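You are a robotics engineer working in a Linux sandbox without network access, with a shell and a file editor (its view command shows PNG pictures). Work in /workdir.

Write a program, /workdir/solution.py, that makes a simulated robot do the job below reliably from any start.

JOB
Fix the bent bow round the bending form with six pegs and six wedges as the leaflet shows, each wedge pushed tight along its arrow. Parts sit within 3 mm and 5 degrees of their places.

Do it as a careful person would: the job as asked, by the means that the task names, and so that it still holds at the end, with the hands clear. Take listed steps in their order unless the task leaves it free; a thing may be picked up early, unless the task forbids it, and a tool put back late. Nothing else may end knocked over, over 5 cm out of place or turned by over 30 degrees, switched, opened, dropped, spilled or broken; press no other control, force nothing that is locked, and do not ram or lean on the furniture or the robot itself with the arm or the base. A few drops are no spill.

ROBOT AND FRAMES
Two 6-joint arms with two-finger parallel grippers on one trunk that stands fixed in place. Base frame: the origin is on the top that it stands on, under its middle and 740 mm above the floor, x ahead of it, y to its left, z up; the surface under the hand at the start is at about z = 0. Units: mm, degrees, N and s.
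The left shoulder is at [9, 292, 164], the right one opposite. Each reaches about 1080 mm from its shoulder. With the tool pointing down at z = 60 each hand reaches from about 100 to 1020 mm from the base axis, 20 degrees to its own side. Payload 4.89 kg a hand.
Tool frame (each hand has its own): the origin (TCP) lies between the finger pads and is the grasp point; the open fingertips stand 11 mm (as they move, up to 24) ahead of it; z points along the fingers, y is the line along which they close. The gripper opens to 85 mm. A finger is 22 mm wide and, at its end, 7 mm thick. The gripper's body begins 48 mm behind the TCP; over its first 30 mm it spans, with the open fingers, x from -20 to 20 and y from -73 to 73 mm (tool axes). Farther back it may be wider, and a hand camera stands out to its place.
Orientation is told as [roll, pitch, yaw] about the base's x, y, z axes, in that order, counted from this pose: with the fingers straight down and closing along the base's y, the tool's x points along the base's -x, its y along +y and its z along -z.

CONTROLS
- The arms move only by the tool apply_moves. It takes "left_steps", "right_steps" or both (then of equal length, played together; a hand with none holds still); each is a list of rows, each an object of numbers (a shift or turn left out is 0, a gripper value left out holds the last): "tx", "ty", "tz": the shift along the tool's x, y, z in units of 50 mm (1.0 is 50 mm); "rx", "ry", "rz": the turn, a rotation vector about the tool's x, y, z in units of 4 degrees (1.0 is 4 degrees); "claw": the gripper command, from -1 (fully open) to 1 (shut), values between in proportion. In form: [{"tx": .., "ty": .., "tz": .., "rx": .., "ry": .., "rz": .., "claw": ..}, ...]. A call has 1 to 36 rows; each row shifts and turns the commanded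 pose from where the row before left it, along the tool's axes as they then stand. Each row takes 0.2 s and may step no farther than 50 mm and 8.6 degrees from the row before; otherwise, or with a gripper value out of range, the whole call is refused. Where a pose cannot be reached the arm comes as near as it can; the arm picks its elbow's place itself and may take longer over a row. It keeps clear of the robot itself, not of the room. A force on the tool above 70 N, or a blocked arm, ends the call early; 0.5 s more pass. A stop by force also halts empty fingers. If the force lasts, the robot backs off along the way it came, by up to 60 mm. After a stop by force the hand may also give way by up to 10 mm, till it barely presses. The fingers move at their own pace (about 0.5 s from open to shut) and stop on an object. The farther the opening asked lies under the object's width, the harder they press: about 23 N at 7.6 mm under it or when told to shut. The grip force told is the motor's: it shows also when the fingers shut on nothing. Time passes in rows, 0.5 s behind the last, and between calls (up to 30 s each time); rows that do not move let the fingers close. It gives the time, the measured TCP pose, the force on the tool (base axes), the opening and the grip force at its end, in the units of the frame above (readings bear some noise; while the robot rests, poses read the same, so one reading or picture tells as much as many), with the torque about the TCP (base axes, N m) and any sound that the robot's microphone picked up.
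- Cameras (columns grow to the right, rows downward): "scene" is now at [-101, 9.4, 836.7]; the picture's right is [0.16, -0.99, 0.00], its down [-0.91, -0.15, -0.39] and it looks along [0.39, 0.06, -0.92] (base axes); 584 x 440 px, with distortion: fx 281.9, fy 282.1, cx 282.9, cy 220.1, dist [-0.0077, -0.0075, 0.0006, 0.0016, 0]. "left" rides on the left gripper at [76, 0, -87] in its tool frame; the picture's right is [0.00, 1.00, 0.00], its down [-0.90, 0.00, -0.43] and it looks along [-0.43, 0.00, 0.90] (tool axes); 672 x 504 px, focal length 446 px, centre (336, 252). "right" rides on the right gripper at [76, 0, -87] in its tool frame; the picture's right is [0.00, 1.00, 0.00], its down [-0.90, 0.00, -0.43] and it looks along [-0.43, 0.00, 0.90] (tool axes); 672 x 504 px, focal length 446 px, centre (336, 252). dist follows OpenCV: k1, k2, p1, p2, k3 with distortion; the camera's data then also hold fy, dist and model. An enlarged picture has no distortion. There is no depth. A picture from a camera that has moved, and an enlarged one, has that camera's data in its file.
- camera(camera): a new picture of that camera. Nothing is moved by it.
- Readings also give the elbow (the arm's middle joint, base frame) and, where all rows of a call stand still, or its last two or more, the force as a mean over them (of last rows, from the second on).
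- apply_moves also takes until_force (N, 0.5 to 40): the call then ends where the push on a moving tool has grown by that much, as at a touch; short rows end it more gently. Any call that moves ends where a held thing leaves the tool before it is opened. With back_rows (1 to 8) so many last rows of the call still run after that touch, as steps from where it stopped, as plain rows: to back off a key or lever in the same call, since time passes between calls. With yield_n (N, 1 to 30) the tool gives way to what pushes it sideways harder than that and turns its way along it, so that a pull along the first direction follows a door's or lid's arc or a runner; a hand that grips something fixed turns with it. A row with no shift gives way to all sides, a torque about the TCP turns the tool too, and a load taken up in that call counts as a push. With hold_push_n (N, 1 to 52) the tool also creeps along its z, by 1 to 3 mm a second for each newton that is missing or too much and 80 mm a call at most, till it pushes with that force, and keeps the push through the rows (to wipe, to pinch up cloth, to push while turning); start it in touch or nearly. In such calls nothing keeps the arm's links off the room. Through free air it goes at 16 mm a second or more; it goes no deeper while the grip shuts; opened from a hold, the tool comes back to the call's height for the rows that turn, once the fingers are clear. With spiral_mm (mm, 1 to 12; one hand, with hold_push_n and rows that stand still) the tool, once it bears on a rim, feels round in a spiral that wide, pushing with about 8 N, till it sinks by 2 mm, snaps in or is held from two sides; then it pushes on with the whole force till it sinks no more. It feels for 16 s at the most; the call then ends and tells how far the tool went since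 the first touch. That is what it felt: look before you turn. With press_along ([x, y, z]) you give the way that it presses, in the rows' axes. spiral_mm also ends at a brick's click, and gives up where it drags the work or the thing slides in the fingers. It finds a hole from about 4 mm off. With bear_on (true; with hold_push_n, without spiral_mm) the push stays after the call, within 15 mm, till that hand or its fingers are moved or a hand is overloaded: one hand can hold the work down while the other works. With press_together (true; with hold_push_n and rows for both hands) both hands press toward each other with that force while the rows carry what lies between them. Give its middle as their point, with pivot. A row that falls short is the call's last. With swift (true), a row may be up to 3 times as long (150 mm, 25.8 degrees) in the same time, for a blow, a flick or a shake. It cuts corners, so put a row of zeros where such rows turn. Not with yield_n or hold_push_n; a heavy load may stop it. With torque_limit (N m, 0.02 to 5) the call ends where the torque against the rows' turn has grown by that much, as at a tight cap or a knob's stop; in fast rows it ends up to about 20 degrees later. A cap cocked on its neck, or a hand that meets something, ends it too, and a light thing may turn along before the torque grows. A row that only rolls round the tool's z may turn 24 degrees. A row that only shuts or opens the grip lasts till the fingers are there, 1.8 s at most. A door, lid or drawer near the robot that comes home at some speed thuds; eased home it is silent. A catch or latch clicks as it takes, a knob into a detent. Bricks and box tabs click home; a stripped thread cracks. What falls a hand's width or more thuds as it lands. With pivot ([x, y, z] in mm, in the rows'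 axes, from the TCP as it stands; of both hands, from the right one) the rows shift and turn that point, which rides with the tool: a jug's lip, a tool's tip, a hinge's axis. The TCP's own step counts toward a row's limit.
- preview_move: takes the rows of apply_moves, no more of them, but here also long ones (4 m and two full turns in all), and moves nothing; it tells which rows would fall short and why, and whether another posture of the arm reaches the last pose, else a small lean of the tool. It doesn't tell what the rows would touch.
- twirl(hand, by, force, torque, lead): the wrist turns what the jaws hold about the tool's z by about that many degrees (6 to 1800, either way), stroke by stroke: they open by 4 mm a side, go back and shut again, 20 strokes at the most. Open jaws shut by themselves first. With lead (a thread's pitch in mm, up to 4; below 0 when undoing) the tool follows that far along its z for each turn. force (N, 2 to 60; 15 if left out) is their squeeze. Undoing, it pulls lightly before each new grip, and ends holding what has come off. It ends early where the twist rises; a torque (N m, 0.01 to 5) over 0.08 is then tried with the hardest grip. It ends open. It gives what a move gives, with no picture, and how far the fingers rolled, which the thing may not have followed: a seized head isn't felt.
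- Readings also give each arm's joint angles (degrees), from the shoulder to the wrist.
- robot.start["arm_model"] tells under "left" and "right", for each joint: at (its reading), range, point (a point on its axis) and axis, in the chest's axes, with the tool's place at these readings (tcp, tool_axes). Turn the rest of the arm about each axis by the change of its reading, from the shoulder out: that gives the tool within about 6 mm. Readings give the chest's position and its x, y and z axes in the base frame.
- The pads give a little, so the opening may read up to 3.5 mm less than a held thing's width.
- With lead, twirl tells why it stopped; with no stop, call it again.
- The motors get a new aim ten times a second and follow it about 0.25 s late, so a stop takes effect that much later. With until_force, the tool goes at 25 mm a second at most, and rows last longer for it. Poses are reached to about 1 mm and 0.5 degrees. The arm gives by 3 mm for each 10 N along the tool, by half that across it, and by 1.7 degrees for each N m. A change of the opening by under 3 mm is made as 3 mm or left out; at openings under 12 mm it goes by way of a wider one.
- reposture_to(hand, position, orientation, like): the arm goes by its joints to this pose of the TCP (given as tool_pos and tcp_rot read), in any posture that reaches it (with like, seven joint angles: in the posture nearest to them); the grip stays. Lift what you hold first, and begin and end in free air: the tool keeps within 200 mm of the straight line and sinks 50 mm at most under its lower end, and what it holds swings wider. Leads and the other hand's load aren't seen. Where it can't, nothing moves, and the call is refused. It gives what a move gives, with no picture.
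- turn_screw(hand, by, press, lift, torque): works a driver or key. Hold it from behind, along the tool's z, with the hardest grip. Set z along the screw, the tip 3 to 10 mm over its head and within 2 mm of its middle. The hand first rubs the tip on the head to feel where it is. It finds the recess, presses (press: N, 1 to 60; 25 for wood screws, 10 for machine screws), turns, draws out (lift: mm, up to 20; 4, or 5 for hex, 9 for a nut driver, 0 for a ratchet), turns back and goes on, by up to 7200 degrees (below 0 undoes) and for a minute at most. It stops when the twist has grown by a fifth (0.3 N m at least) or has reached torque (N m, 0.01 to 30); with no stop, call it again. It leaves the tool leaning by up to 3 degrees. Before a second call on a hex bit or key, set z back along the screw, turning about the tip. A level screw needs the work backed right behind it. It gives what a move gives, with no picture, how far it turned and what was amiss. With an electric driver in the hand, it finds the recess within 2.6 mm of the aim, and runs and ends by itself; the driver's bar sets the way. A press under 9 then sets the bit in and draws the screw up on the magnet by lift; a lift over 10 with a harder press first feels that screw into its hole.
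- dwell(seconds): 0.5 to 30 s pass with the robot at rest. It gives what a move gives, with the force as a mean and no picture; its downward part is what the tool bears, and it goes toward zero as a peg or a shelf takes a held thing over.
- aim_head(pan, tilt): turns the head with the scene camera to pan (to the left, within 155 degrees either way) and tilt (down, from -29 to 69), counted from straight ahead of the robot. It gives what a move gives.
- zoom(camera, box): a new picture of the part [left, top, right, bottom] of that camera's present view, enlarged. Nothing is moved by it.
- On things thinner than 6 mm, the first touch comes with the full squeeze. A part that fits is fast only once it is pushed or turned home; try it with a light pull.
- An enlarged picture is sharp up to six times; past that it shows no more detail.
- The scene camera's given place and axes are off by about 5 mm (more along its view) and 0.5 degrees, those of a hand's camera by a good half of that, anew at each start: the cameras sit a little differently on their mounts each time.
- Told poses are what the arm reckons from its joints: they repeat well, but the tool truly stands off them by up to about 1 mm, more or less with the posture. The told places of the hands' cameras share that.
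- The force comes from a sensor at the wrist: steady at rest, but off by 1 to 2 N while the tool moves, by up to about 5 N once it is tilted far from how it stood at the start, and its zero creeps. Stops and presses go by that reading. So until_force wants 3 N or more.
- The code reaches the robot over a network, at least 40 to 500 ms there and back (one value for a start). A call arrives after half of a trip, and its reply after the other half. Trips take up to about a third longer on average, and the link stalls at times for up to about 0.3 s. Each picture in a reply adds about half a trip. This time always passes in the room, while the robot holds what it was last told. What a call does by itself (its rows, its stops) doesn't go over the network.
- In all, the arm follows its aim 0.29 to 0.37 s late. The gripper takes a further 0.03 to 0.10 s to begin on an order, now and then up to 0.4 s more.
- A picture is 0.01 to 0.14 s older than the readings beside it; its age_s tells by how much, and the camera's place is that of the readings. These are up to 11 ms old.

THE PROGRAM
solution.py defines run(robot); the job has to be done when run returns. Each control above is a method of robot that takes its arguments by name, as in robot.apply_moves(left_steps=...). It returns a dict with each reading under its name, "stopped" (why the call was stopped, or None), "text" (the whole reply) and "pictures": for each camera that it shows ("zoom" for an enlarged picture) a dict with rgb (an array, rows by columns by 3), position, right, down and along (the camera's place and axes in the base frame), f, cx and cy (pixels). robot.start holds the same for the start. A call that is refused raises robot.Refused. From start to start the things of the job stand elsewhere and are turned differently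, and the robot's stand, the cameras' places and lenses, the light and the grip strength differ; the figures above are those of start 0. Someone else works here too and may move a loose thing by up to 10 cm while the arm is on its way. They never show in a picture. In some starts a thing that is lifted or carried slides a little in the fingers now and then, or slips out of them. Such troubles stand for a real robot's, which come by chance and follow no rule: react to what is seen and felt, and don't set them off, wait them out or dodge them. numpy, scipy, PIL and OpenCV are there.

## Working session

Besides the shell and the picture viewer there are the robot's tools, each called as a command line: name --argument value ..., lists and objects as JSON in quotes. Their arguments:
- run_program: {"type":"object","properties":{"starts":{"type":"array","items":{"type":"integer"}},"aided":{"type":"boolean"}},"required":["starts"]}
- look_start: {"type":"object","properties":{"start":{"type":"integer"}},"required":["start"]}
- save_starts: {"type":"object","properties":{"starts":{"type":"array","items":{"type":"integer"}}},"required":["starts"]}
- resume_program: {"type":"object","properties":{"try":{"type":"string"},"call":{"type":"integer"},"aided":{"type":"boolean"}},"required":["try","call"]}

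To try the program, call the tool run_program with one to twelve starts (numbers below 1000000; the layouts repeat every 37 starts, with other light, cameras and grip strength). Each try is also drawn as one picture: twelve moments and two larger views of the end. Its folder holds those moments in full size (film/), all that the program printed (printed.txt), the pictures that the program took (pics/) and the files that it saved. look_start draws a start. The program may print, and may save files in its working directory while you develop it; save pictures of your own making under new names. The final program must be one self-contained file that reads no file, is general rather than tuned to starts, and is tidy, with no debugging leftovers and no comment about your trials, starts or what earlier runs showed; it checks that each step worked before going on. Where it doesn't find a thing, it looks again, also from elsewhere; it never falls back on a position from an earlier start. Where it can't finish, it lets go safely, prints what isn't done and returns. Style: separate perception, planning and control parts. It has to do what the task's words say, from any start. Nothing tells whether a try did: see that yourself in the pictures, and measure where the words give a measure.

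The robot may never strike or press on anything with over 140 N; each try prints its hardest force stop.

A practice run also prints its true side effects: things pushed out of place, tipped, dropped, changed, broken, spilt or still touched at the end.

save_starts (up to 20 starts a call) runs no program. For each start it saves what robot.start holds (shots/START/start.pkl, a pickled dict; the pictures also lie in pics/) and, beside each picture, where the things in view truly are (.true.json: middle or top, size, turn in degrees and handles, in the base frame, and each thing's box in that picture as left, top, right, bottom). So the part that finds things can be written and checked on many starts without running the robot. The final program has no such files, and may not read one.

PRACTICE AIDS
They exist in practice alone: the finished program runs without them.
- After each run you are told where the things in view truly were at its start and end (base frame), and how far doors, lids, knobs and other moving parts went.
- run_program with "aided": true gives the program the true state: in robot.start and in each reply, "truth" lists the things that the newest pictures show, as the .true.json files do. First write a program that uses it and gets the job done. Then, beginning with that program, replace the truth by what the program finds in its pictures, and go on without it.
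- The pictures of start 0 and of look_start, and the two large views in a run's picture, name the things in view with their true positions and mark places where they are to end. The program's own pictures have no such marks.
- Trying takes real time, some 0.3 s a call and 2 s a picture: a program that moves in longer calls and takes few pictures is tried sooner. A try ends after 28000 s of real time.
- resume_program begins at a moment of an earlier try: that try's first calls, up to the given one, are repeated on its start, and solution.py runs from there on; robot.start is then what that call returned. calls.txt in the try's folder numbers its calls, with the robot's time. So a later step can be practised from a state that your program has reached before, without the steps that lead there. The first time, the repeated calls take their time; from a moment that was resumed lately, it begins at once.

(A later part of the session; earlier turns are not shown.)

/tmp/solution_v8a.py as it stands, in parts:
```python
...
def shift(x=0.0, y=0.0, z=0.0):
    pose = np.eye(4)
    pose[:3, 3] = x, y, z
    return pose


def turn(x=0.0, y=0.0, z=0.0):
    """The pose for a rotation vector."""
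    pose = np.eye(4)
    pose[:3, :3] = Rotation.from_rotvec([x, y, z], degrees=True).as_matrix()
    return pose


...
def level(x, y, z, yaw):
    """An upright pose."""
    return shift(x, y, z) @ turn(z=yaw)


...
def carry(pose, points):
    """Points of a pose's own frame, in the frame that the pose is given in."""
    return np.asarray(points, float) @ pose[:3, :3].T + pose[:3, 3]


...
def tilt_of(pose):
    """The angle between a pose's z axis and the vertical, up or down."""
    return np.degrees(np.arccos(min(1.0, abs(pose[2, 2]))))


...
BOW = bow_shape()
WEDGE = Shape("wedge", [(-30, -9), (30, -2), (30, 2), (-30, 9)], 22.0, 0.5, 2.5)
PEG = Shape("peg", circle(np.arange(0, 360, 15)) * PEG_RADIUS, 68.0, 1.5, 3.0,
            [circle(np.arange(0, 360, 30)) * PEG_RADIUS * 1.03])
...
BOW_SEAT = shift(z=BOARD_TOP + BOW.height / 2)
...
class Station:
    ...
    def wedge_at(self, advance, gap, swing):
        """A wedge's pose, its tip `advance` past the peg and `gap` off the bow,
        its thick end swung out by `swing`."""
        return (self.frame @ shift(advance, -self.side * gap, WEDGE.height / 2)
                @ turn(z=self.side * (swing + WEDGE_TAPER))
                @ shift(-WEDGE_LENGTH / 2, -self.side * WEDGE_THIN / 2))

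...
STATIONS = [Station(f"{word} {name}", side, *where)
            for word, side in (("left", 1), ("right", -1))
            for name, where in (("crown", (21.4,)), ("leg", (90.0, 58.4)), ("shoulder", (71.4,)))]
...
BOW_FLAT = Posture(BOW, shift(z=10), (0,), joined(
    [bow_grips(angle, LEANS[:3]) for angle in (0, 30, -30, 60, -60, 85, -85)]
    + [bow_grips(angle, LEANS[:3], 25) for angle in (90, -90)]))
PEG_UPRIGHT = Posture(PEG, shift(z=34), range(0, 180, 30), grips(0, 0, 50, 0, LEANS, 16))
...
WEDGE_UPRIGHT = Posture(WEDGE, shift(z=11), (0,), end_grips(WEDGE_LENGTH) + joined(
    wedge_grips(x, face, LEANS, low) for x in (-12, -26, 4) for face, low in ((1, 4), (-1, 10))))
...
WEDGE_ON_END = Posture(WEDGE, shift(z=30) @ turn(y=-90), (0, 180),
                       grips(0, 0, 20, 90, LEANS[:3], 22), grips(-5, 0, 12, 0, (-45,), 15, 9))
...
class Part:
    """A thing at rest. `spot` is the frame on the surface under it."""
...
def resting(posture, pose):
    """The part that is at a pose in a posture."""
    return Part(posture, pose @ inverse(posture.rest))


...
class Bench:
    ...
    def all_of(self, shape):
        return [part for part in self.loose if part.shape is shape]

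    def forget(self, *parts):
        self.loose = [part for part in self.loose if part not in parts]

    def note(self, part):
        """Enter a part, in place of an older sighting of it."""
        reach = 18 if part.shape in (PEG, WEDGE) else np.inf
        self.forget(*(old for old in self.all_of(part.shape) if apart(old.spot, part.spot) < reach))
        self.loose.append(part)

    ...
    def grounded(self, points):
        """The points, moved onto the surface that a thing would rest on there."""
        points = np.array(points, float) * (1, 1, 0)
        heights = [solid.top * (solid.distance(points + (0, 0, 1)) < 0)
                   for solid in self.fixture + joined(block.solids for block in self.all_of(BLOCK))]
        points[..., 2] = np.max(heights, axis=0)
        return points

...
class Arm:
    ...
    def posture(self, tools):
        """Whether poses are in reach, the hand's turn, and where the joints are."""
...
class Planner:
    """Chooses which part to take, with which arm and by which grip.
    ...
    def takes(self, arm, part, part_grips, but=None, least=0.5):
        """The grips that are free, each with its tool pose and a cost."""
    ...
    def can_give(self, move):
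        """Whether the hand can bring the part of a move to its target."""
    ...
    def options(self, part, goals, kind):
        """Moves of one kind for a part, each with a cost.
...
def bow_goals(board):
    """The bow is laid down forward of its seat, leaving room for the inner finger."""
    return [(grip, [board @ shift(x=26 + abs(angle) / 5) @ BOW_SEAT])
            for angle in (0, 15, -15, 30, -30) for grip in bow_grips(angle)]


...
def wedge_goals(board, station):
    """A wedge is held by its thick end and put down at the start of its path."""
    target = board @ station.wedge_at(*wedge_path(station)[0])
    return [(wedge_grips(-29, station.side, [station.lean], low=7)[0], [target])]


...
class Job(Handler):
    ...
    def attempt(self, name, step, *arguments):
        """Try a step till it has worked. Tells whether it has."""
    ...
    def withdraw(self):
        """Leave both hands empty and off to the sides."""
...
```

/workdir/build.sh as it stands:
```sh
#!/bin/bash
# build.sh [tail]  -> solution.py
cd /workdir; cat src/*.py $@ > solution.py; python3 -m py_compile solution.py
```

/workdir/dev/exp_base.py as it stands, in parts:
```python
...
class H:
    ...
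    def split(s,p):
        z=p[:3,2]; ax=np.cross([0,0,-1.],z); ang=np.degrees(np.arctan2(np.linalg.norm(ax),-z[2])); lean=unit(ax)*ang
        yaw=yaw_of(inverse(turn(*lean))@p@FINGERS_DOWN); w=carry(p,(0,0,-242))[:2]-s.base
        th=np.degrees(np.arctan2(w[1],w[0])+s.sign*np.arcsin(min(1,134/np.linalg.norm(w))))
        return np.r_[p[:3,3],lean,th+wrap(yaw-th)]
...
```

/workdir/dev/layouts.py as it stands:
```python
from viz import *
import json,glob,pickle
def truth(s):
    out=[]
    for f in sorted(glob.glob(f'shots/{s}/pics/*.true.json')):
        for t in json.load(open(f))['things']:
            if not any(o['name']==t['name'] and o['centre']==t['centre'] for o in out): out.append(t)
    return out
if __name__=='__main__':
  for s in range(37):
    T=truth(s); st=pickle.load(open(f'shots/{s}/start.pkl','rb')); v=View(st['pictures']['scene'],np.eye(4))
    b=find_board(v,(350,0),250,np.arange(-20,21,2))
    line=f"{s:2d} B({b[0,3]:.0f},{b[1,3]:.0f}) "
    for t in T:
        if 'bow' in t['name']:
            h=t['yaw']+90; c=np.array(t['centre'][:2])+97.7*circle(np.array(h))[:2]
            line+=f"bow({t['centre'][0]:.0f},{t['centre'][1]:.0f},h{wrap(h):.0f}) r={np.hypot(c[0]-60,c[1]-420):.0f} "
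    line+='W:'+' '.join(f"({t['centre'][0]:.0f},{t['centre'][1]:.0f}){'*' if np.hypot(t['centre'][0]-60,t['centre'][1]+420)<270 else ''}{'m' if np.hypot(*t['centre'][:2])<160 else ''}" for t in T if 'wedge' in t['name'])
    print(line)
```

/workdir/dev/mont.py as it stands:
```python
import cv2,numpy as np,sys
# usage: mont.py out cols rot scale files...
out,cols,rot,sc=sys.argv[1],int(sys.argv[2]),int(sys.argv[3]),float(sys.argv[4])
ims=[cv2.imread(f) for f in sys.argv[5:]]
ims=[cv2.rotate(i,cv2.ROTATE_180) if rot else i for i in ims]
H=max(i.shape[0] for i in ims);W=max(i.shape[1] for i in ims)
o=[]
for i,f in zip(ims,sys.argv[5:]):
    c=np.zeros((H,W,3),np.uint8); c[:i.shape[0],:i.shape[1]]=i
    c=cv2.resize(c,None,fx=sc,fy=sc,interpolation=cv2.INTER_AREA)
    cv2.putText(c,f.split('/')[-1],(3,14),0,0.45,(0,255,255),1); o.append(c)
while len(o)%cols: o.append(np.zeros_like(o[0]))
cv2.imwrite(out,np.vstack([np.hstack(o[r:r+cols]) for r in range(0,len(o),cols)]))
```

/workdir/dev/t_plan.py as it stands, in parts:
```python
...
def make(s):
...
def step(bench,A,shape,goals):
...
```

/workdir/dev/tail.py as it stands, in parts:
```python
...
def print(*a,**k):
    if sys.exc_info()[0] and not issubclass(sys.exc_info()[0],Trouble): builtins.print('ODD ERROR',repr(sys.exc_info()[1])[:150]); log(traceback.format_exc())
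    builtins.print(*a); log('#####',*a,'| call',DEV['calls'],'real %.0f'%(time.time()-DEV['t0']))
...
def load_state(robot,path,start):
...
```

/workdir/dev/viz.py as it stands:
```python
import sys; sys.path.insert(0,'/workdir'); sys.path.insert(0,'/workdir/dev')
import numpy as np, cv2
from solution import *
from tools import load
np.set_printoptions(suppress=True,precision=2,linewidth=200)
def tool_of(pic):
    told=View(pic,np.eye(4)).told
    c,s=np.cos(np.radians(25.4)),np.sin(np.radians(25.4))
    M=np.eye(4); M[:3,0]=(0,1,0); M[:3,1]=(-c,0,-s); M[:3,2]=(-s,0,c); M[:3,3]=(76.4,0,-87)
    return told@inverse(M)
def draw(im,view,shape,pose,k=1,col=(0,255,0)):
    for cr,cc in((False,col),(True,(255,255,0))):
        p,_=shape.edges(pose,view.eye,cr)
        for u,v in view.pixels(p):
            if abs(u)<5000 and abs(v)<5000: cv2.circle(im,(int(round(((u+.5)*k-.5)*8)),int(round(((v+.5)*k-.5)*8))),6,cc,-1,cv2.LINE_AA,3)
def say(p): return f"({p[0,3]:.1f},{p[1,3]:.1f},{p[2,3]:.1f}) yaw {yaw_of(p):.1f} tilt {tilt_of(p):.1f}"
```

run_program --starts '[381,386,390,380]' --aided true

```text
start 381: the program ran to its end; ended at 951 s after 494 calls; force stops 0; side effects: none; picture: runs/036_start381/film.png
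truly, at the start (base frame, mm): bent oak bow middle [406.0, 432.0, 10.0], turned 148.0 degrees; walnut peg middle [436.0, -186.0, 40.0], turned -96.0 degrees; cherry wedge middle [235.0, -317.0, 11.0], turned 74.0 degrees; walnut peg middle [430.0, -235.0, 40.0], turned -96.0 degrees; cherry wedge middle [290.0, -174.0, 11.0], turned -170.0 degrees; walnut peg middle [425.0, -285.0, 40.0], turned -96.0 degrees; cherry wedge middle [521.0, -370.0, 11.0], turned -10.0 degrees; walnut peg middle [486.0, -191.0, 40.0], turned -96.0 degrees; cherry wedge middle [286.0, -236.0, 11.0], turned 57.0 degrees; walnut peg middle [480.0, -241.0, 40.0], turned -96.0 degrees; cherry wedge middle [583.0, -262.0, 11.0], turned 59.0 degrees; walnut peg middle [474.0, -291.0, 40.0], turned -96.0 degrees; cherry wedge middle [176.0, -173.0, 11.0], turned -158.0 degrees; leaflet middle [641.0, 45.0, 133.0], turned -90.0 degrees; peg block middle [455.0, -238.0, 13.0], turned -96.0 degrees
truly, at the end (base frame, mm): bent oak bow middle [361.0, 45.0, 40.0], turned -90.0 degrees; walnut peg middle [476.0, -4.0, 39.0], turned -86.0 degrees; cherry wedge middle [464.0, 3.0, 41.0], turned -118.0 degrees; walnut peg middle [394.0, 171.0, 39.0], turned -91.0 degrees; cherry wedge middle [391.0, 158.0, 41.0], turned 169.0 degrees; walnut peg middle [476.0, 94.0, 39.0], turned -93.0 degrees; cherry wedge middle [391.0, -68.0, 41.0], turned -168.0 degrees; walnut peg middle [394.0, -81.0, 39.0], turned -87.0 degrees; cherry wedge middle [464.0, 88.0, 41.0], turned 118.0 degrees; walnut peg middle [294.0, -88.0, 39.0], turned -81.0 degrees; cherry wedge middle [295.0, -74.0, 41.0], turned 173.0 degrees; walnut peg middle [294.0, 178.0, 39.0], turned -96.0 degrees; cherry wedge middle [296.0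, 165.0, 41.0], turned -173.0 degrees
drive the right crown wedge: the wedge slipped from the hand

start 386: the program ran to its end; ended at 819 s after 462 calls; force stops 0; side effects: none; picture: runs/036_start386/film.png
truly, at the start (base frame, mm): bent oak bow middle [260.0, 467.0, 10.0], turned -178.0 degrees; walnut peg middle [383.0, -156.0, 40.0], turned -101.0 degrees; cherry wedge middle [214.0, -113.0, 11.0], turned -10.0 degrees; walnut peg middle [374.0, -205.0, 40.0], turned -101.0 degrees; walnut peg middle [364.0, -254.0, 40.0], turned -101.0 degrees; cherry wedge middle [286.0, -171.0, 11.0], turned -3.0 degrees; walnut peg middle [432.0, -166.0, 40.0], turned -101.0 degrees; cherry wedge middle [495.0, -246.0, 11.0], turned -111.0 degrees; walnut peg middle [423.0, -215.0, 40.0], turned -101.0 degrees; cherry wedge middle [516.0, -366.0, 11.0], turned -139.0 degrees; walnut peg middle [413.0, -264.0, 40.0], turned -101.0 degrees; cherry wedge middle [150.0, -163.0, 11.0], turned 180.0 degrees; leaflet middle [626.0, 101.0, 133.0], turned -90.0 degrees; peg block middle [398.0, -210.0, 13.0], turned -101.0 degrees
truly, at the end (base frame, mm): bent oak bow middle [361.0, 95.0, 40.0], turned -90.0 degrees; walnut peg middle [476.0, 46.0, 39.0], turned -89.0 degrees; cherry wedge middle [296.0, 215.0, 41.0], turned -173.0 degrees; walnut peg middle [394.0, 221.0, 39.0], turned -94.0 degrees; cherry wedge middle [391.0, -18.0, 41.0], turned -169.0 degrees; walnut peg middle [476.0, 144.0, 39.0], turned -93.0 degrees; cherry wedge middle [392.0, 208.0, 41.0], turned 168.0 degrees; walnut peg middle [394.0, -31.0, 39.0], turned -89.0 degrees; cherry wedge middle [464.0, 52.0, 41.0], turned -119.0 degrees; walnut peg middle [294.0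, -38.0, 39.0], turned -79.0 degrees; cherry wedge middle [295.0, -25.0, 41.0], turned 173.0 degrees; walnut peg middle [294.0, 228.0, 39.0], turned -105.0 degrees; cherry wedge middle [464.0, 137.0, 41.0], turned 117.0 degrees
lay the bow: the bow slipped from the hand

start 390: the program ran to its end; ended at 825 s after 429 calls; force stops 0; side effects: none; picture: runs/036_start390/film.png
truly, at the start (base frame, mm): bent oak bow middle [408.0, 396.0, 10.0], turned -162.0 degrees; walnut peg middle [404.0, -245.0, 40.0], turned -99.0 degrees; cherry wedge middle [309.0, -195.0, 11.0], turned 177.0 degrees; walnut peg middle [396.0, -294.0, 40.0], turned -99.0 degrees; cherry wedge middle [222.0, -254.0, 11.0], turned -179.0 degrees; walnut peg middle [389.0, -344.0, 40.0], turned -99.0 degrees; cherry wedge middle [123.0, -35.0, 11.0], turned 14.0 degrees; walnut peg middle [453.0, -252.0, 40.0], turned -99.0 degrees; cherry wedge middle [503.0, -435.0, 11.0], turned -12.0 degrees; walnut peg middle [446.0, -302.0, 40.0], turned -99.0 degrees; cherry wedge middle [235.0, -366.0, 11.0], turned 143.0 degrees; walnut peg middle [438.0, -351.0, 40.0], turned -99.0 degrees; cherry wedge middle [520.0, -350.0, 11.0], turned -57.0 degrees; leaflet middle [633.0, 21.0, 133.0], turned -92.0 degrees; peg block middle [421.0, -298.0, 13.0], turned -99.0 degrees
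truly, at the end (base frame, mm): bent oak bow middle [361.0, 45.0, 40.0], turned -90.0 degrees; walnut peg middle [476.0, -4.0, 39.0], turned -86.0 degrees; cherry wedge middle [464.0, 87.0, 41.0], turned 119.0 degrees; walnut peg middle [394.0, 171.0, 39.0], turned -91.0 degrees; cherry wedge middle [296.0, 165.0, 41.0], turned -173.0 degrees; walnut peg middle [476.0, 94.0, 39.0], turned -94.0 degrees; cherry wedge middle [391.0, -68.0, 41.0], turned -168.0 degrees; walnut peg middle [394.0, -81.0, 39.0], turned -87.0 degrees; cherry wedge middle [464.0, 2.0, 41.0], turned -118.0 degrees; walnut peg middle [294.0, -88.0, 39.0], turned -83.0 degrees; cherry wedge middle [295.0, -75.0, 41.0], turned 173.0 degrees; walnut peg middle [294.0, 178.0, 39.0], turned -105.0 degrees; cherry wedge middle [391.0, 158.0, 41.0], turned 168.0 degrees

start 380: the program ran to its end; ended at 733 s after 443 calls; force stops 0; side effects: none; picture: runs/036_start380/film.png
truly, at the start (base frame, mm): bent oak bow middle [321.0, 478.0, 10.0], turned -139.0 degrees; walnut peg middle [389.0, -143.0, 40.0], turned -111.0 degrees; cherry wedge middle [251.0, -160.0, 11.0], turned 62.0 degrees; walnut peg middle [371.0, -189.0, 40.0], turned -111.0 degrees; cherry wedge middle [527.0, -226.0, 11.0], turned 16.0 degrees; walnut peg middle [352.0, -236.0, 40.0], turned -111.0 degrees; cherry wedge middle [255.0, -361.0, 11.0], turned 73.0 degrees; walnut peg middle [435.0, -161.0, 40.0], turned -111.0 degrees; cherry wedge middle [128.0, -132.0, 11.0], turned 118.0 degrees; walnut peg middle [417.0, -208.0, 40.0], turned -111.0 degrees; cherry wedge middle [263.0, -246.0, 11.0], turned 44.0 degrees; walnut peg middle [399.0, -254.0, 40.0], turned -111.0 degrees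; cherry wedge middle [366.0, -388.0, 11.0], turned 2.0 degrees; leaflet middle [597.0, 102.0, 133.0], turned -89.0 degrees; peg block middle [394.0, -199.0, 13.0], turned -111.0 degrees
truly, at the end (base frame, mm): bent oak bow middle [311.0, 95.0, 40.0], turned -90.0 degrees; walnut peg middle [426.0, 47.0, 39.0], turned -118.0 degrees; cherry wedge middle [246.0, 215.0, 41.0], turned -173.0 degrees; walnut peg middle [344.0, 221.0, 39.0], turned -122.0 degrees; cherry wedge middle [245.0, -24.0, 41.0], turned 173.0 degrees; walnut peg middle [426.0, 144.0, 39.0], turned -121.0 degrees; cherry wedge middle [341.0, -18.0, 41.0], turned -167.0 degrees; walnut peg middle [344.0, -31.0, 39.0], turned -116.0 degrees; cherry wedge middle [414.0, 138.0, 41.0], turned 118.0 degrees; walnut peg middle [244.0, -38.0, 39.0], turned -104.0 degrees; cherry wedge middle [414.0, 53.0, 41.0], turned -116.0 degrees; walnut peg middle [244.0, 228.0, 39.0], turned -134.0 degrees; cherry wedge middle [341.0, 208.0, 41.0], turned 170.0 degrees
drive the left crown wedge: the wedge slipped from the hand
```

```bash
cd /workdir && for r in 036_start381 036_start380 036_start386; do echo == $r; grep -n "slipped" -B7 runs/$r/log.txt | grep -v "identify\|refit" | cut -c1-330 | head -8; done; echo; for r in 036_start381 036_start380 036_start386 036_start390; do echo == $r; grep "  load" runs/$r/log.txt | cut -c1-75 | awk '{print}' | grep -v "moved \[ *-\?0\.[0-9]* \+-\?0\.[0-9]* \+-\?0\.[0-9]*\]"; done
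```

```text
== 036_start381
438-  MOVE WEDGE_UPRIGHT (584.2,-261.8,-0.0) yaw 59.4 tilt 0.0 take (571.0,-283.0,33.0) yaw -114.0 tilt 15.0 target (482.8,21.5,41.0) yaw -136.1 tilt 0.0 parked False w 18
439- 301 camera confirm<fetch<place_wedge {'camera': 'right'}
442- 302 t578.8 r follow<move<pick rows 18 [570.5, -283.6, 33.9] [0.2, -15.0, -114.1] F [0.9, 0.8, -0.2] T [-0.07, 0.12, 0.01] w 32.0 
443- 303 t580.4 r set_opening<pick<fetch rows 2 [570.5, -283.6, 33.9] [0.2, -14.9, -114.1] F [1.2, 0.6, -0.1] T [-0.02, 0.14, -0.01] w 18.4 
444- 304 t583.0 r follow<move<pick rows 9 [576.2, -271.0, 117.2] [-0.1, -15.2, -114.0] F [0.5, 0.0, -0.4] T [0.02, 0.07, 0.0] w 0.0 STOP stopped in row 9 (right hand): the held thing left the tool; the commanded pose is now the measured one
445:##### drive the right crown wedge: the wedge slipped from the hand | call 304 real 386
== 036_start380
287-  MOVE WEDGE_UPRIGHT (130.5,-134.3,-0.0) yaw 119.2 tilt 0.0 take (143.1,-155.7,33.0) yaw -67.5 tilt 15.0 target (432.3,119.7,41.0) yaw 136.5 tilt 0.0 parked False w 18
288- 203 camera confirm<fetch<place_wedge {'camera': 'right'}
291- 204 t374.8 r follow<move<pick rows 18 [139.7, -154.4, 32.9] [0.2, -15.0, -67.9] F [0.8, -0.1, 0.5] T [0.0, 0.08, -0.01] w 31.9 
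292- 205 t376.0 r set_opening<pick<fetch rows 2 [139.7, -154.4, 32.9] [-0.3, -14.9, -68.3] F [0.2, -0.3, 0.7] T [0.05, 0.0, 0.0] w 18.3 
293- 206 t377.6 r follow<move<pick rows 9 [137.8, -149.1, 83.8] [-0.2, -14.8, -68.3] F [-0.1, -0.1, 0.0] T [0.0, -0.04, 0.01] w 0.0 STOP stopped in row 6 (right hand): the held thing left the tool; the commanded pose is now the measured one
294:##### drive the left crown wedge: the wedge slipped from the hand | call 206 real 273
== 036_start386
154-  MOVE BOW_FLAT (259.5,475.5,0.0) yaw -87.9 tilt 0.0 take (316.5,384.7,27.0) yaw -147.9 tilt 0.0 target (384.1,94.4,40.0) yaw -0.0 tilt 0.0 parked False w 14
155- 77 camera confirm<fetch<lay_bow {'camera': 'left'}
157- 78 t149.6 l follow<move<pick rows 18 [316.5, 385.0, 27.4] [0.2, 0.1, -147.7] F [0.5, 0.1, 0.4] T [-0.01, 0.05, 0.02] w 31.9 
158- 79 t150.9 l set_opening<pick<fetch rows 2 [316.5, 384.9, 27.3] [-0.1, 0.2, -148.1] F [-0.3, -0.4, 0.8] T [0.03, -0.01, -0.01] w 14.8 
159- 80 t153.5 l follow<move<pick rows 9 [316.1, 384.3, 112.5] [0.1, 0.3, -148.2] F [0.6, 0.7, -1.9] T [-0.15, -0.12, -0.08] w 15.2 
160- 82 t158.0 l follow<travel<lay_bow rows 24 [396.6, 205.2, 111.0] [0.0, 0.3, -61.8] F [-0.1, -0.2, 0.2] T [0.04, -0.02, -0.01] w 0.0 STOP stopped in row 18 (left hand): the held thing left the tool; the commanded pose is now the measured one
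161:##### lay the bow: the bow slipped from the hand | call 82 real 114

== 036_start381
  load bow moved [-0.66 -0.01  4.89] [-0.36 -0.32  0.26] 0.89 (378.2,44.5,9
  load peg moved [ 0.19 -0.56 -0.  ] [0.08 0.07 0.  ] 0.7 (477.9,93.0,114.4
  load peg moved [0.1  0.32 0.  ] [-0.03  0.05  0.  ] 0.84 (294.8,178.1,115
  load peg moved [-0.33 -0.17  2.79] [0.3  1.39 0.01] 0.91 (394.5,170.5,112
  load peg moved [-0.24 -0.04 -0.1 ] [ 0.07 -0.    0.  ] 0.88 (294.3,-87.8,
  load wedge moved [-2.    0.02 -0.72] [0.82 0.56 1.67] 0.88 (483.9,69.3,10
  load wedge moved [-0.14 -0.03 -0.1 ] [0.   0.01 0.21] 0.87 (318.6,177.8,1
== 036_start380
  load wedge moved [3.63 1.31 4.71] [ -0.18 -10.64   0.23] 0.7 (264.3,226.7
== 036_start386
  load wedge moved [ 0.04  0.19 -0.  ] [-0.03 -0.01 -0.56] 0.81 (418.3,-21.
== 036_start390
  load wedge moved [-0.17  0.22 -0.1 ] [-0.    0.    0.73] 0.84 (483.5,68.0
  load wedge moved [-0.02  1.36 -0.82] [ 0.2  -0.16  2.25] 0.84 (370.7,41.9
```

```bash
cd /workdir && cat dev/t_rand.py; cat dev/t_plan.py | head -60
```

```text
from t_plan import *
def pn(p): return [k for k,v in vars(__import__('viz')).items() if v is p][0]
def build(seed):
    rng=np.random.default_rng(seed); bench,A,v=make(int(rng.integers(37)))
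    bench.forget(*bench.all_of(BOW),*bench.all_of(PEG)); bench.fitted['bow']=resting(BOW_FLAT,bench.board@BOW_SEAT)
    shape=(PEG,WEDGE)[seed%2]; k=int(rng.integers(6))
    for st in STATIONS[:k if shape is PEG else 6]: bench.fitted[st,PEG]=resting(PEG_UPRIGHT,bench.board@st.peg)
    if shape is WEDGE:
        bench.forget(*bench.all_of(WEDGE))
        for st in STATIONS[:k]: bench.fitted[st,WEDGE]=resting(WEDGE_UPRIGHT,bench.board@st.wedge_at(*st.drawn))
    posture=PEG_LYING if shape is PEG else [WEDGE_UPRIGHT,WEDGE_ON_SIDE,WEDGE_ON_SIDE,WEDGE_ON_END][rng.integers(4)]
    while True:
        p=carry(bench.board,(rng.uniform(-123,161),rng.uniform(-170,170),0)) if rng.random()<0.5 else np.array([rng.uniform(-40,650),rng.uniform(-520,300),0])
        g=bench.grounded(p); part=Part(posture,level(*g,rng.uniform(0,360)))
        obst=bench.things()+bench.room()[1:]+TRUNK+[a.links(rest_pose(a))[0] for a in A]
        if bench.on_table(p,15) and overlap(part,obst)<0.3 and (bench.grounded(carry(part.spot,[(15,0,0),(-15,0,0)]))[:,2]==g[2]).all():
            if g[2]!=54 or rng.random()<0.2: break
    bench.note(part)
    goals=(peg_goals if shape is PEG else wedge_goals)(bench.board,STATIONS[k])
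    return bench,A,part,goals,k
def one(seed):
    t=time.time(); bench,A,part,goals,k=build(seed); o,m=step(bench,A,part.shape,goals)
    return f"{seed} {pn(part.posture)} k{k} {part.spot[:3,3].round()} rel {carry(inverse(bench.board),part.centre)[:2].round()} {yaw_of(part.spot):.0f} {o.split('[')[0]} {time.time()-t:.0f}s", m is None,time.time()-t
if __name__=='__main__':
    cv2.setNumThreads(1); seeds=range(int(sys.argv[1])) if len(sys.argv)==2 else list(map(int,sys.argv[1:])); bad=0
    with multiprocessing.Pool(2) as P:
        for l,f,t in P.imap(one,seeds):
            bad+=f
            if f or t>25 or len(sys.argv)>2: print(l,flush=True)
    print('bad',bad,'of',len(seeds))
from viz import *
from layouts import truth
import pickle,time,sys
def make(s):
    T=truth(s); st=pickle.load(open(f'shots/{s}/start.pkl','rb')); v=View(st['pictures']['scene'],np.eye(4)); v.balance(table_colour([v]))
    b=find_board(v,(350,0),250,np.arange(-20,21,2)); bench=Bench(b,(np.array([-405,-600]),np.array([395,600])))
    A=[Arm(st['arm_model'][k],np.array(st['chest position'])) for k in('left','right')]
    for t in T:
        c=t['centre']
        if 'bow' in t['name']: h=t['yaw']+90; bench.note(Part(BOW_FLAT,level(*(np.array(c)-9.5*circle(np.array(h)))[:2],0,h)))
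        if 'wedge' in t['name']: bench.note(Part(WEDGE_UPRIGHT,level(c[0],c[1],0,t['yaw'])))
        if 'walnut' in t['name']: bench.note(Part(PEG_UPRIGHT,level(c[0],c[1],6,0)))
        if 'block' in t['name']: bench.note(Part(BLOCK_FLAT,level(c[0],c[1],0,t['yaw'])))
        if 'leaflet' in t['name']: bench.note(Part(LEAFLET_LEANING,level(c[0]-18,c[1],0,t['yaw']+90)))
    return bench,A,v
def step(bench,A,shape,goals):
    out=''; P=Planner(bench,A,[])
    for k in range(5):
        m=None
        for c in P.moves(shape,goals,A[1]):
            if any(clear_routes(c.arm,rest_pose(c.arm),way_out(c.take)[-1],hand_points(c.grip.opening),bench.room()+bench.things()+P.robot(c.arm))): m=c; break
            P.spent.append(c); out+='x'
        if m is None: return out+'NONE'+str([(p.spot[:2,3].round(),round(yaw_of(p.spot))) for p in bench.all_of(shape)]),None
        out+=('L' if m.arm.side>0 else 'R')+('' if not m.parked else f'r{tilt_of(m.take):.0f}'+'e'*int(m.grip.width>50))
        bench.forget(m.part)
        if not m.parked: return out,m
        out+='>'; bench.note(leaning(shape,m.target)); P.spent.append(m)
    return out+'LOOP',None
if __name__=='__main__':
  for s in map(int,sys.argv[1:]) if sys.argv[1:] else range(37):
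    t=time.time(); bench,A,v=make(s); line=f'{s} '
    line+=step(bench,A,BOW,bow_goals(bench.board))[0]+' |'; bench.fitted['bow']=resting(BOW_FLAT,bench.board@BOW_SEAT)
    for i,st in enumerate(STATIONS):
        if i in(0,3): o,m=step(bench,A,PEG,peg_goals(bench.board,st)); line+=' '+o
        bench.fitted[st,PEG]=resting(PEG_UPRIGHT,bench.board@st.peg)
    bench.forget(*bench.all_of(PEG)); line+=' |'
    for st in STATIONS[:len(bench.all_of(WEDGE))]:
        o,m=step(bench,A,WEDGE,wedge_goals(bench.board,st)); line+=' '+o
        if m is None: break
        bench.fitted[st,WEDGE]=resting(WEDGE_UPRIGHT,bench.board@st.wedge_at(*st.drawn))
    print(line,round(time.time()-t),flush=True)
```

```bash
cd /workdir && ./build.sh && cat > dev/t_case.py <<'E'
from t_plan import *
from scipy.optimize import linprog
def settle(bench,spot):
    pts=BOW.points[BOW.points[:,2]<-9.9]*(1,1,0); h=bench.grounded(carry(spot,pts))[:,2]; com=pts.mean(0)
    r=linprog([1,com[0],com[1]],A_ub=-np.c_[np.ones(len(pts)),pts[:,:2]],b_ub=-h,bounds=[(None,None)]*3); z,a,b=r.x
    return spot@shift(z=z)@turn(np.degrees(np.arctan(b)),-np.degrees(np.arctan(a)),0)
def fitall(bench,k):
    bench.forget(*bench.all_of(BOW),*bench.all_of(PEG),*bench.all_of(WEDGE)); bench.fitted['bow']=resting(BOW_FLAT,bench.board@BOW_SEAT)
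    for st in STATIONS: bench.fitted[st,PEG]=resting(PEG_UPRIGHT,bench.board@st.peg)
    for st in STATIONS[:k]: bench.fitted[st,WEDGE]=resting(WEDGE_UPRIGHT,bench.board@st.wedge_at(*st.drawn))
def why(bench,A,shape,goals):
    P=Planner(bench,A,[]); part=bench.all_of(shape)[0]
    for kind in ('final','turn','shift'):
        ops=list(P.options(part,goals,kind)); g={'final':[g for g,_ in goals],'turn':part.posture.turning,'shift':part.posture.shifting}[kind]
        print(kind,'takes',[len(list(P.takes(a,part,g))) for a in A],'options',len(ops),'can_give',sum(P.can_give(m) for _,m in ops[:60]))
if __name__=='__main__':
    bench,A,v=make(11); fitall(bench,5); bench.note(Part(WEDGE_ON_END,level(582,-211,0,-107)))
    goals=wedge_goals(bench.board,STATIONS[5]); print(step(bench,A,WEDGE,goals)[0]); 
    for yaw in (-107,-17,163):
        fitall(bench,5); bench.note(Part(WEDGE_ON_END,level(582,-211,0,yaw))); why(bench,A,WEDGE,goals)
    bench,A,v=make(16); print(bench.board[:2,3]); p=Part(BOW_FLAT,settle(bench,level(228,323,0,-1))); bench.note(p); print(p.centre,tilt_of(p.pose))
    why(bench,A,BOW,bow_goals(bench.board))
E
export OMP_NUM_THREADS=1 OPENBLAS_NUM_THREADS=1; time python3 dev/t_case.py; nproc
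```

```text
Rr45>R
final takes [0, 0] options 0 can_give 0
turn takes [0, 2] options 24 can_give 20
shift takes [0, 0] options 0 can_give 0
final takes [0, 0] options 0 can_give 0
turn takes [0, 0] options 0 can_give 0
shift takes [4, 4] options 192 can_give 55
final takes [0, 0] options 0 can_give 0
turn takes [0, 0] options 0 can_give 0
shift takes [4, 4] options 192 can_give 55
[349.5 101.5]
[236.96 323.99  29.1 ] 7.373615140774674
final takes [10, 9] options 19 can_give 0
turn takes [0, 0] options 0 can_give 0
shift takes [24, 25] options 1617 can_give 0
1
real	0m16.428s
user	0m16.200s
sys	0m0.205s
```

```bash
cd /workdir && ls runs/036_start381 | grep -v '^v[0-9]'; grep "#####" runs/036_start381/log.txt | tail -6; tail -2 runs/033_start381/calls.txt; ls runs/033_start381/pics | grep png | tail -30 | tr '\n' ' '; cat /tmp/r.py dev/x_ease.py | head -40
```

```text
calls.txt
film
film.png
log.txt
pics
printed.txt
solution.py
state_117.pkl
state_134.pkl
state_150.pkl
state_167.pkl
state_183.pkl
state_199.pkl
state_229.pkl
state_259.pkl
state_289.pkl
state_298.pkl
state_355.pkl
state_429.pkl
state_472.pkl
state_490.pkl
state_66.pkl
state_98.pkl
##### done: check the left wedges | call 298
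##### drive the right crown wedge: the wedge slipped from the hand | call 304 real 386
##### done: drive the right crown wedge | call 355
##### done: drive the right leg wedge | call 429
##### done: drive the right shoulder wedge | call 472
##### done: check all wedges | call 490
689 1337.1 s apply_moves
690 1338.4 s apply_moves
686_zoom.png 687_zoom.png 688_zoom.png 689_zoom.png 690_zoom.png 694_right.png 697_right.png 700_right.png 704_zoom.png 705_zoom.png 706_zoom.png 707_zoom.png 708_zoom.png 709_zoom.png 710_zoom.png 712_zoom.png 716_right.png 719_right.png 722_right.png 726_zoom.png 727_zoom.png 728_zoom.png 729_zoom.png 730_zoom.png 731_zoom.png 732_zoom.png 733_zoom.png 737_right.png 740_right.png 743_right.png MODE='bow'
def main(robot):
    run,call,idx=RESUME
    job,name=load_state(robot,f'/workdir/runs/{run}/state_{call}.pkl',int(run.split('start')[1]))
    steps=job.steps()
    while steps[0][0]!=name: steps.pop(0)
    steps=steps[:idx]
    while steps and job.attempt(*steps[0]): steps.pop(0)
    job.withdraw()
```

```bash
cd /workdir && cat > dev/x_res.py <<'E'

def main(robot):
    run,call,first,count,forget=RESUME
    job,name=load_state(robot,f'/workdir/runs/{run}/state_{call}.pkl',int(run.split('start')[1]))
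    for shape in forget: job.bench.forget(*job.bench.all_of(shape))
    steps=job.steps()
    while steps[0][0]!=first: steps.pop(0)
    steps=steps[:count]
    while steps and job.attempt(*steps[0]): steps.pop(0)
    job.withdraw()
E
echo "RESUME=('036_start381',429,'drive the right shoulder wedge',1,[WEDGE]); ATTEMPTS=1" > /tmp/r.py; ./build.sh dev/tail.py dev/x_res.py /tmp/r.py
```

```text
(no output)
```

resume_program --try "033_start381" --call 690 --aided true

```text
start 381: the program ran to its end; ended at 1684 s after 183 calls; force stops 0; side effects: none; picture: runs/037_start381/film.png
truly, at the start (base frame, mm): bent oak bow middle [406.0, 432.0, 10.0], turned 148.0 degrees; walnut peg middle [436.0, -186.0, 40.0], turned -96.0 degrees; cherry wedge middle [235.0, -317.0, 11.0], turned 74.0 degrees; walnut peg middle [430.0, -235.0, 40.0], turned -96.0 degrees; cherry wedge middle [290.0, -174.0, 11.0], turned -170.0 degrees; walnut peg middle [425.0, -285.0, 40.0], turned -96.0 degrees; cherry wedge middle [521.0, -370.0, 11.0], turned -10.0 degrees; walnut peg middle [486.0, -191.0, 40.0], turned -96.0 degrees; cherry wedge middle [286.0, -236.0, 11.0], turned 57.0 degrees; walnut peg middle [480.0, -241.0, 40.0], turned -96.0 degrees; cherry wedge middle [583.0, -262.0, 11.0], turned 59.0 degrees; walnut peg middle [474.0, -291.0, 40.0], turned -96.0 degrees; cherry wedge middle [176.0, -173.0, 11.0], turned -158.0 degrees; leaflet middle [641.0, 45.0, 133.0], turned -90.0 degrees; peg block middle [455.0, -238.0, 13.0], turned -96.0 degrees
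truly, at the end (base frame, mm): bent oak bow middle [361.0, 45.0, 40.0], turned -90.0 degrees; walnut peg middle [476.0, -4.0, 39.0], turned -85.0 degrees; cherry wedge middle [464.0, 2.0, 41.0], turned -117.0 degrees; walnut peg middle [394.0, 171.0, 39.0], turned -91.0 degrees; cherry wedge middle [391.0, 158.0, 41.0], turned 168.0 degrees; walnut peg middle [476.0, 94.0, 39.0], turned -93.0 degrees; cherry wedge middle [294.0, -74.0, 41.0], turned 173.0 degrees; walnut peg middle [394.0, -81.0, 39.0], turned -90.0 degrees; cherry wedge middle [464.0, 88.0, 41.0], turned 118.0 degrees; walnut peg middle [294.0, -88.0, 39.0], turned -73.0 degrees; cherry wedge middle [582.0, -211.0, 30.0], turned -107.0 degrees; walnut peg middle [294.0, 178.0, 39.0], turned -98.0 degrees; cherry wedge middle [296.0, 165.0, 41.0], turned -173.0 degrees
drive the right shoulder wedge: no wedge can be reached
```

```bash
cd /workdir && grep -v "identify\|preview\| zoom\| t1[0-9]*\.\|camera" runs/037_start381/log.txt | cut -c1-220 | head -40; grep -c preview runs/037_start381/log.txt;  grep  preview runs/037_start381/log.txt | cut -c1-170 | head -4
```

```text
  find peg block [('BLOCK_FLAT', '(457.6,-238.2,-0.0) yaw 83.5 tilt 0.0', [])]
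  find peg block [('BLOCK_FLAT', '(456.1,-238.9,-0.0) yaw 83.6 tilt 0.0', [])]
   refit peg (475.6,-290.7,6.0) yaw 83.6 tilt 0.0 0.01 []
   refit peg (425.8,-285.6,6.0) yaw 83.6 tilt 0.0 0.02 []
   refit peg (481.2,-241.8,6.0) yaw 83.6 tilt 0.0 0.01 []
   refit peg (433.1,-236.0,6.0) yaw 83.6 tilt 0.0 0.01 []
   refit peg (486.6,-191.6,6.0) yaw 83.6 tilt 0.0 0.02 []
   refit peg (438.1,-185.7,6.0) yaw 83.6 tilt 0.0 0.01 []
  find wedge []
  find wedge []
  find wedge []
  find wedge [('WEDGE_ON_SIDE', '(611.3,-220.3,0.0) yaw -18.2 tilt 0.0', [([582.0, -211.0, 30.0], -107.0, 90)])]
  find wedge [('WEDGE_ON_SIDE', '(611.2,-220.3,0.0) yaw -18.1 tilt 0.0', [([582.0, -211.0, 30.0], -107.0, 90)])]
  find wedge []
  find wedge []
  find wedge [('WEDGE_ON_END', '(594.3,-215.7,0.0) yaw 64.7 tilt 0.0', [([582.0, -211.0, 30.0], -107.0, 90)])]
  MOVE WEDGE_ON_END (594.3,-215.7,0.0) yaw 64.7 tilt 0.0 take (587.3,-230.5,36.7) yaw 64.7 tilt 45.0 target (352.2,45.4,65.0) yaw 60.0 tilt 0.0 parked True w 15
   refit wedge (594.0,-214.3,0.0) yaw 63.8 tilt 0.0 0.0 [([582.0, -211.0, 30.0], -107.0, 90)]
  find wedge []
  find peg block [('BLOCK_FLAT', '(457.6,-238.1,-0.0) yaw 83.5 tilt 0.0', [])]
  find peg block [('BLOCK_FLAT', '(456.1,-238.9,-0.0) yaw 83.6 tilt 0.0', [])]
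   refit peg (475.9,-290.5,6.0) yaw 83.6 tilt 0.0 0.01 []
   refit peg (425.7,-285.7,6.0) yaw 83.6 tilt 0.0 0.02 []
   refit peg (481.4,-241.8,6.0) yaw 83.6 tilt 0.0 0.01 []
   refit peg (433.1,-236.1,6.0) yaw 83.6 tilt 0.0 0.01 []
   refit peg (486.7,-191.5,6.0) yaw 83.6 tilt 0.0 0.02 []
   refit peg (438.1,-185.6,6.0) yaw 83.6 tilt 0.0 0.01 []
  find wedge []
  find wedge []
  find wedge []
  find wedge [('WEDGE_ON_END', '(589.6,-213.0,-0.0) yaw 72.5 tilt 0.0', [([582.0, -211.0, 30.0], -107.0, 90)]), ('WEDGE_ON_SIDE', '(611.4,-220.3,0.0) yaw -18.2 tilt 0.0', [([582.0, -211.0, 30.0], -107.0, 90)])]
  find wedge [('WEDGE_ON_SIDE', '(611.2,-220.2,0.0) yaw -18.2 tilt 0.0', [([582.0, -211.0, 30.0], -107.0, 90)])]
  find wedge []
  find wedge []
  find wedge []
  find wedge [('WEDGE_ON_END', '(595.6,-215.9,0.0) yaw 64.3 tilt 0.0', [([582.0, -211.0, 30.0], -107.0, 90)])]
  MOVE WEDGE_ON_END (595.6,-215.9,0.0) yaw 64.3 tilt 0.0 take (588.6,-230.6,36.7) yaw -115.7 tilt 45.0 target (352.2,45.4,65.0) yaw 90.0 tilt 0.0 parked True w 15
   refit wedge (595.2,-215.1,0.0) yaw 59.2 tilt 0.0 0.01 [([582.0, -211.0, 30.0], -107.0, 90)]
  find wedge []
  find peg block [('BLOCK_FLAT', '(457.5,-238.2,-0.0) yaw 83.5 tilt 0.0', [])]
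0
```

```bash
cd /workdir && ls runs/037_start381 | grep '^v' | head -12; ls runs/037_start381/pics | grep png | head -30 | tr '\n' ' '; cat dev/t_fall.py; cat dev/viz.py | head -30
```

```text
v430_peg b0.jpg
v431_peg b0.jpg
v435_wedge0.jpg
v436_wedge0.jpg
v456_wedge0.jpg
v456_wedge1.jpg
v456_wedge2.jpg
v459_hover.jpg
v472_peg b0.jpg
v473_peg b0.jpg
v477_wedge0.jpg
v478_wedge0.jpg
749_zoom.png 750_zoom.png 751_zoom.png 752_zoom.png 753_zoom.png 754_zoom.png 755_zoom.png 756_zoom.png 760_right.png 763_right.png 766_right.png 769_right.png 772_right.png 775_right.png 778_right.png 782_right.png 785_right.png 788_right.png 792_zoom.png 793_zoom.png 794_zoom.png 795_zoom.png 796_zoom.png 797_zoom.png 798_zoom.png 799_zoom.png 803_right.png 806_right.png 809_right.png 812_right.png from fdata import *
import sys,time,multiprocessing
def pn(p): return [k for k,v in vars(viz).items() if v is p][0]
def one(i):
    f=FILES[i]; shape,t,views,bench,tr=case(f); t0=time.time()
    if shape is PEG:
        for b in find_parts(views,bench,BLOCK):
            pg=pegs_in(views,bench,b); bench.note(b); bench.forget(*filter(in_block,bench.loose)); bench.loose+=pg
    found=find_parts(views,bench,shape)+[p for p in bench.loose if in_block(p) and shape is PEG and share_shown(views,p)>0.7]
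    err=lambda p,q: np.linalg.norm(carry(p.pose,(9.5,0,0) if shape is BOW else (0,0,0))-q['centre'])
    hit=min(found,key=lambda p:err(p,t),default=None); ok=hit is not None and err(hit,t)<6
    ghosts=[(pn(p.posture),say(p.spot),round(min(err(p,q) for q in tr))) for p in found if min(err(p,q) for q in tr)>6]
    odd=ok and (tilt_of(hit.spot)>0.5 or t['tilt'] not in (0,90,180) or err(hit,t)>3.5)
    ims=[]
    if not ok or ghosts or odd:
        for v in views:
            im=rgb(v)
            for p in found: draw(im,v,shape,p.pose)
            ims.append(im)
        cv2.imwrite(f'/tmp/f{i}.png',np.hstack(ims))
    return (f"{i} {shape.name} {t['centre']} {t['tilt']} "+(f"{pn(hit.posture)} err {err(hit,t):.1f} tilt {tilt_of(hit.spot):.0f}" if ok else 'MISSED')+f" {ghosts} {time.time()-t0:.0f}s" if not ok or ghosts or odd else None),time.time()-t0
if __name__=='__main__':
    cv2.setNumThreads(1)
    with multiprocessing.Pool(2) as P:
        R=[]
        for line,dt in P.imap(one,list(map(int,sys.argv[1:])) or range(len(FILES))):
            R.append(dt)
            if line: print(line,flush=True)
    print(len(R),'mean time',np.mean(R).round(1),'max',np.max(R).round(1))
import sys; sys.path.insert(0,'/workdir'); sys.path.insert(0,'/workdir/dev')
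import numpy as np, cv2
from solution import *
from tools import load
np.set_printoptions(suppress=True,precision=2,linewidth=200)
def tool_of(pic):
    told=View(pic,np.eye(4)).told
    c,s=np.cos(np.radians(25.4)),np.sin(np.radians(25.4))
    M=np.eye(4); M[:3,0]=(0,1,0); M[:3,1]=(-c,0,-s); M[:3,2]=(-s,0,c); M[:3,3]=(76.4,0,-87)
    return told@inverse(M)
def draw(im,view,shape,pose,k=1,col=(0,255,0)):
    for cr,cc in((False,col),(True,(255,255,0))):
        p,_=shape.edges(pose,view.eye,cr)
        for u,v in view.pixels(p):
            if abs(u)<5000 and abs(v)<5000: cv2.circle(im,(int(round(((u+.5)*k-.5)*8)),int(round(((v+.5)*k-.5)*8))),6,cc,-1,cv2.LINE_AA,3)
def say(p): return f"({p[0,3]:.1f},{p[1,3]:.1f},{p[2,3]:.1f}) yaw {yaw_of(p):.1f} tilt {tilt_of(p):.1f}"
```

```bash
cd /workdir && python3 dev/mont.py /tmp/m.png 3 0 0.7 runs/037_start381/v435_wedge0.jpg runs/037_start381/v456_wedge0.jpg runs/037_start381/v456_wedge1.jpg runs/037_start381/v456_wedge2.jpg runs/037_start381/v459_hover.jpg runs/037_start381/pics/760_right.png; cat dev/fdata.py; cat dev/x_data.py
```

```text
from viz import *
import viz,pickle,glob
_G=vars(viz)
class _U(pickle.Unpickler):
    def persistent_load(s,k): return STATIONS[k-1000] if isinstance(k,int) else _G[k]
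_st=pickle.load(open('shots/0/start.pkl','rb'))
ARMS={k:Arm(_st['arm_model'][k],np.array(_st['chest position'])) for k in('left','right')}
FILES=sorted(glob.glob('runs/02[45]_*/fall_*.pkl'))
def case(f):
    shape,t,data,b=_U(open(f,'rb')).load()
    bench=Bench(*b[:2]); bench.loose=[Part(*p) for p in b[2]]; bench.fitted={k:Part(*p) for k,p in b[3].items()}
    views=[];truths={}
    for pic,mount,colour,pose,opening,ppose,name,tr in data:
        robot=gripper_solids(pose,opening)+ARMS[name].links(pose)+TRUNK+ARMS['left' if name=='right' else 'right'].as_obstacles(ppose)
        views.append(View(pic,mount,robot).balance(colour))
        for q in tr: truths[tuple(np.round(np.array(q['centre'])/4))]=q
    return shape,t,views,bench,list(truths.values())
def rgb(v): return np.clip(v.tone**2-4,0,255).astype(np.uint8)[...,::-1].copy()
def crop(v,im,c,r,n=220):
    u=v.pixels(np.array(c,float)); k=r/v.pixel_size(np.array(c,float))
    M=np.array([[n/2/k,0,n/2-u[0]*n/2/k],[0,n/2/k,n/2-u[1]*n/2/k]])
    return cv2.warpAffine(im,M,(n,n))

# ---------------- practice only: pictures of fallen parts (needs x_drop.py before it)
def shoot(job,shape,tag):
    hand=job.busy; job.rise(hand,110); job.link.robot.dwell(seconds=3)
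    R=job.link.robot
    def truths(): return [t for t in DEV['truth'] if shape.name in t['name'] and 'block' not in t['name']]
    job.rest(hand); R.camera(camera='scene')
    known=[p.centre for p in job.bench.all_of(shape)+list(job.bench.fitted.values())]+DROP.setdefault('old',[])
    new=[t for t in truths() if shape is BOW or all(np.linalg.norm(np.array(t['centre'])-k)>9 for k in known)]
    if not new: log('NOT SEEN'); return
    t=new[0]; c=np.array(t['centre']); DROP['old'].append(c); log('FELL',t['name'],t['centre'],t['yaw'],t['tilt'])
    if t['tilt'] in (0,90,84,83) and c[2]<12 and DROP['rng'].random()<0.6 and shape is not BOW and min(s.distance(c) for s in job.bench.things())>35: return
    point=c+np.r_[DROP['rng'].uniform(-40,40),DROP['rng'].uniform(-40,40),0]
    points=point*(1,1,0)+np.vstack([circle(np.arange(0,360,30))*r for r in (10,50,110)])
    best=max(((h,overlooks(h.arm,points,robot_beside(h.partner.arm),job.surroundings(h))) for h in job.hands),key=lambda q:(q[1][0][1]+0.15*(q[0] is hand)) if q[1] else -1)
    h=best[0]; job.make_way_for(h); data=[]; eyes=[]
    for pose,share in best[1]:
        eye=place_of(pose@HAND_CAMERA)
        if len(data)<3 and share>0.4 and all(np.linalg.norm((eye-e)[:2])>100 for e in eyes):
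            with contextlib.suppress(NoWay):
                job.travel(h,pose,opening=0); eyes.append(eye)
                pic=R.camera(camera=h.name)['pictures'][h.name]
                data.append((dict(pic),h.mount,h.colour,h.pose,h.opening,h.partner.pose,h.name,truths()))
    b=job.bench; part=lambda p:(p.posture,p.spot)
    with open(f'fall_{DEV["calls"]}.pkl','wb') as f: _P(f).dump((shape,t,data,(b.board,b.table,[part(p) for p in b.loose],{k:part(p) for k,p in b.fitted.items()})))
def fall(job,shape,goals,rows):
    DROP.update(done=False,rows=rows,p={shape.name:1})
    try:
        move=job.fetch(shape,goals); hand=job.busy
        job.travel(hand,shift(z=60)@move.target@inverse(hand.load.pose))
        DROP['left']=0; hand.move(shift(z=-10)@hand.pose,pace=4)
    except Lost: shoot(job,shape,'')
    DROP['done']=True
def main(robot):
    job=Job(robot); job.get_ready(); B=job.bench.board; rng=DROP['rng']; DROP['done']=True
    if MODE=='bow':
        fall(job,BOW,bow_goals(B),(9,26)); return
    job.lay_bow(); n=rng.randint(0,2)
    for st in rng.sample(STATIONS,n): job.set_peg(st)
    free=[s for s in STATIONS if (PEG,s) not in job.bench.fitted]
    for k in range(6-n):
        with contextlib.suppress(Trouble): fall(job,PEG,peg_goals(B,rng.choice(free)),(3,11) if rng.random()<0.7 else (12,24))
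        job.let_go()
    for k in range(4):
        with contextlib.suppress(Trouble): fall(job,WEDGE,wedge_goals(B,rng.choice(STATIONS)),(11,26))
        job.let_go()
```

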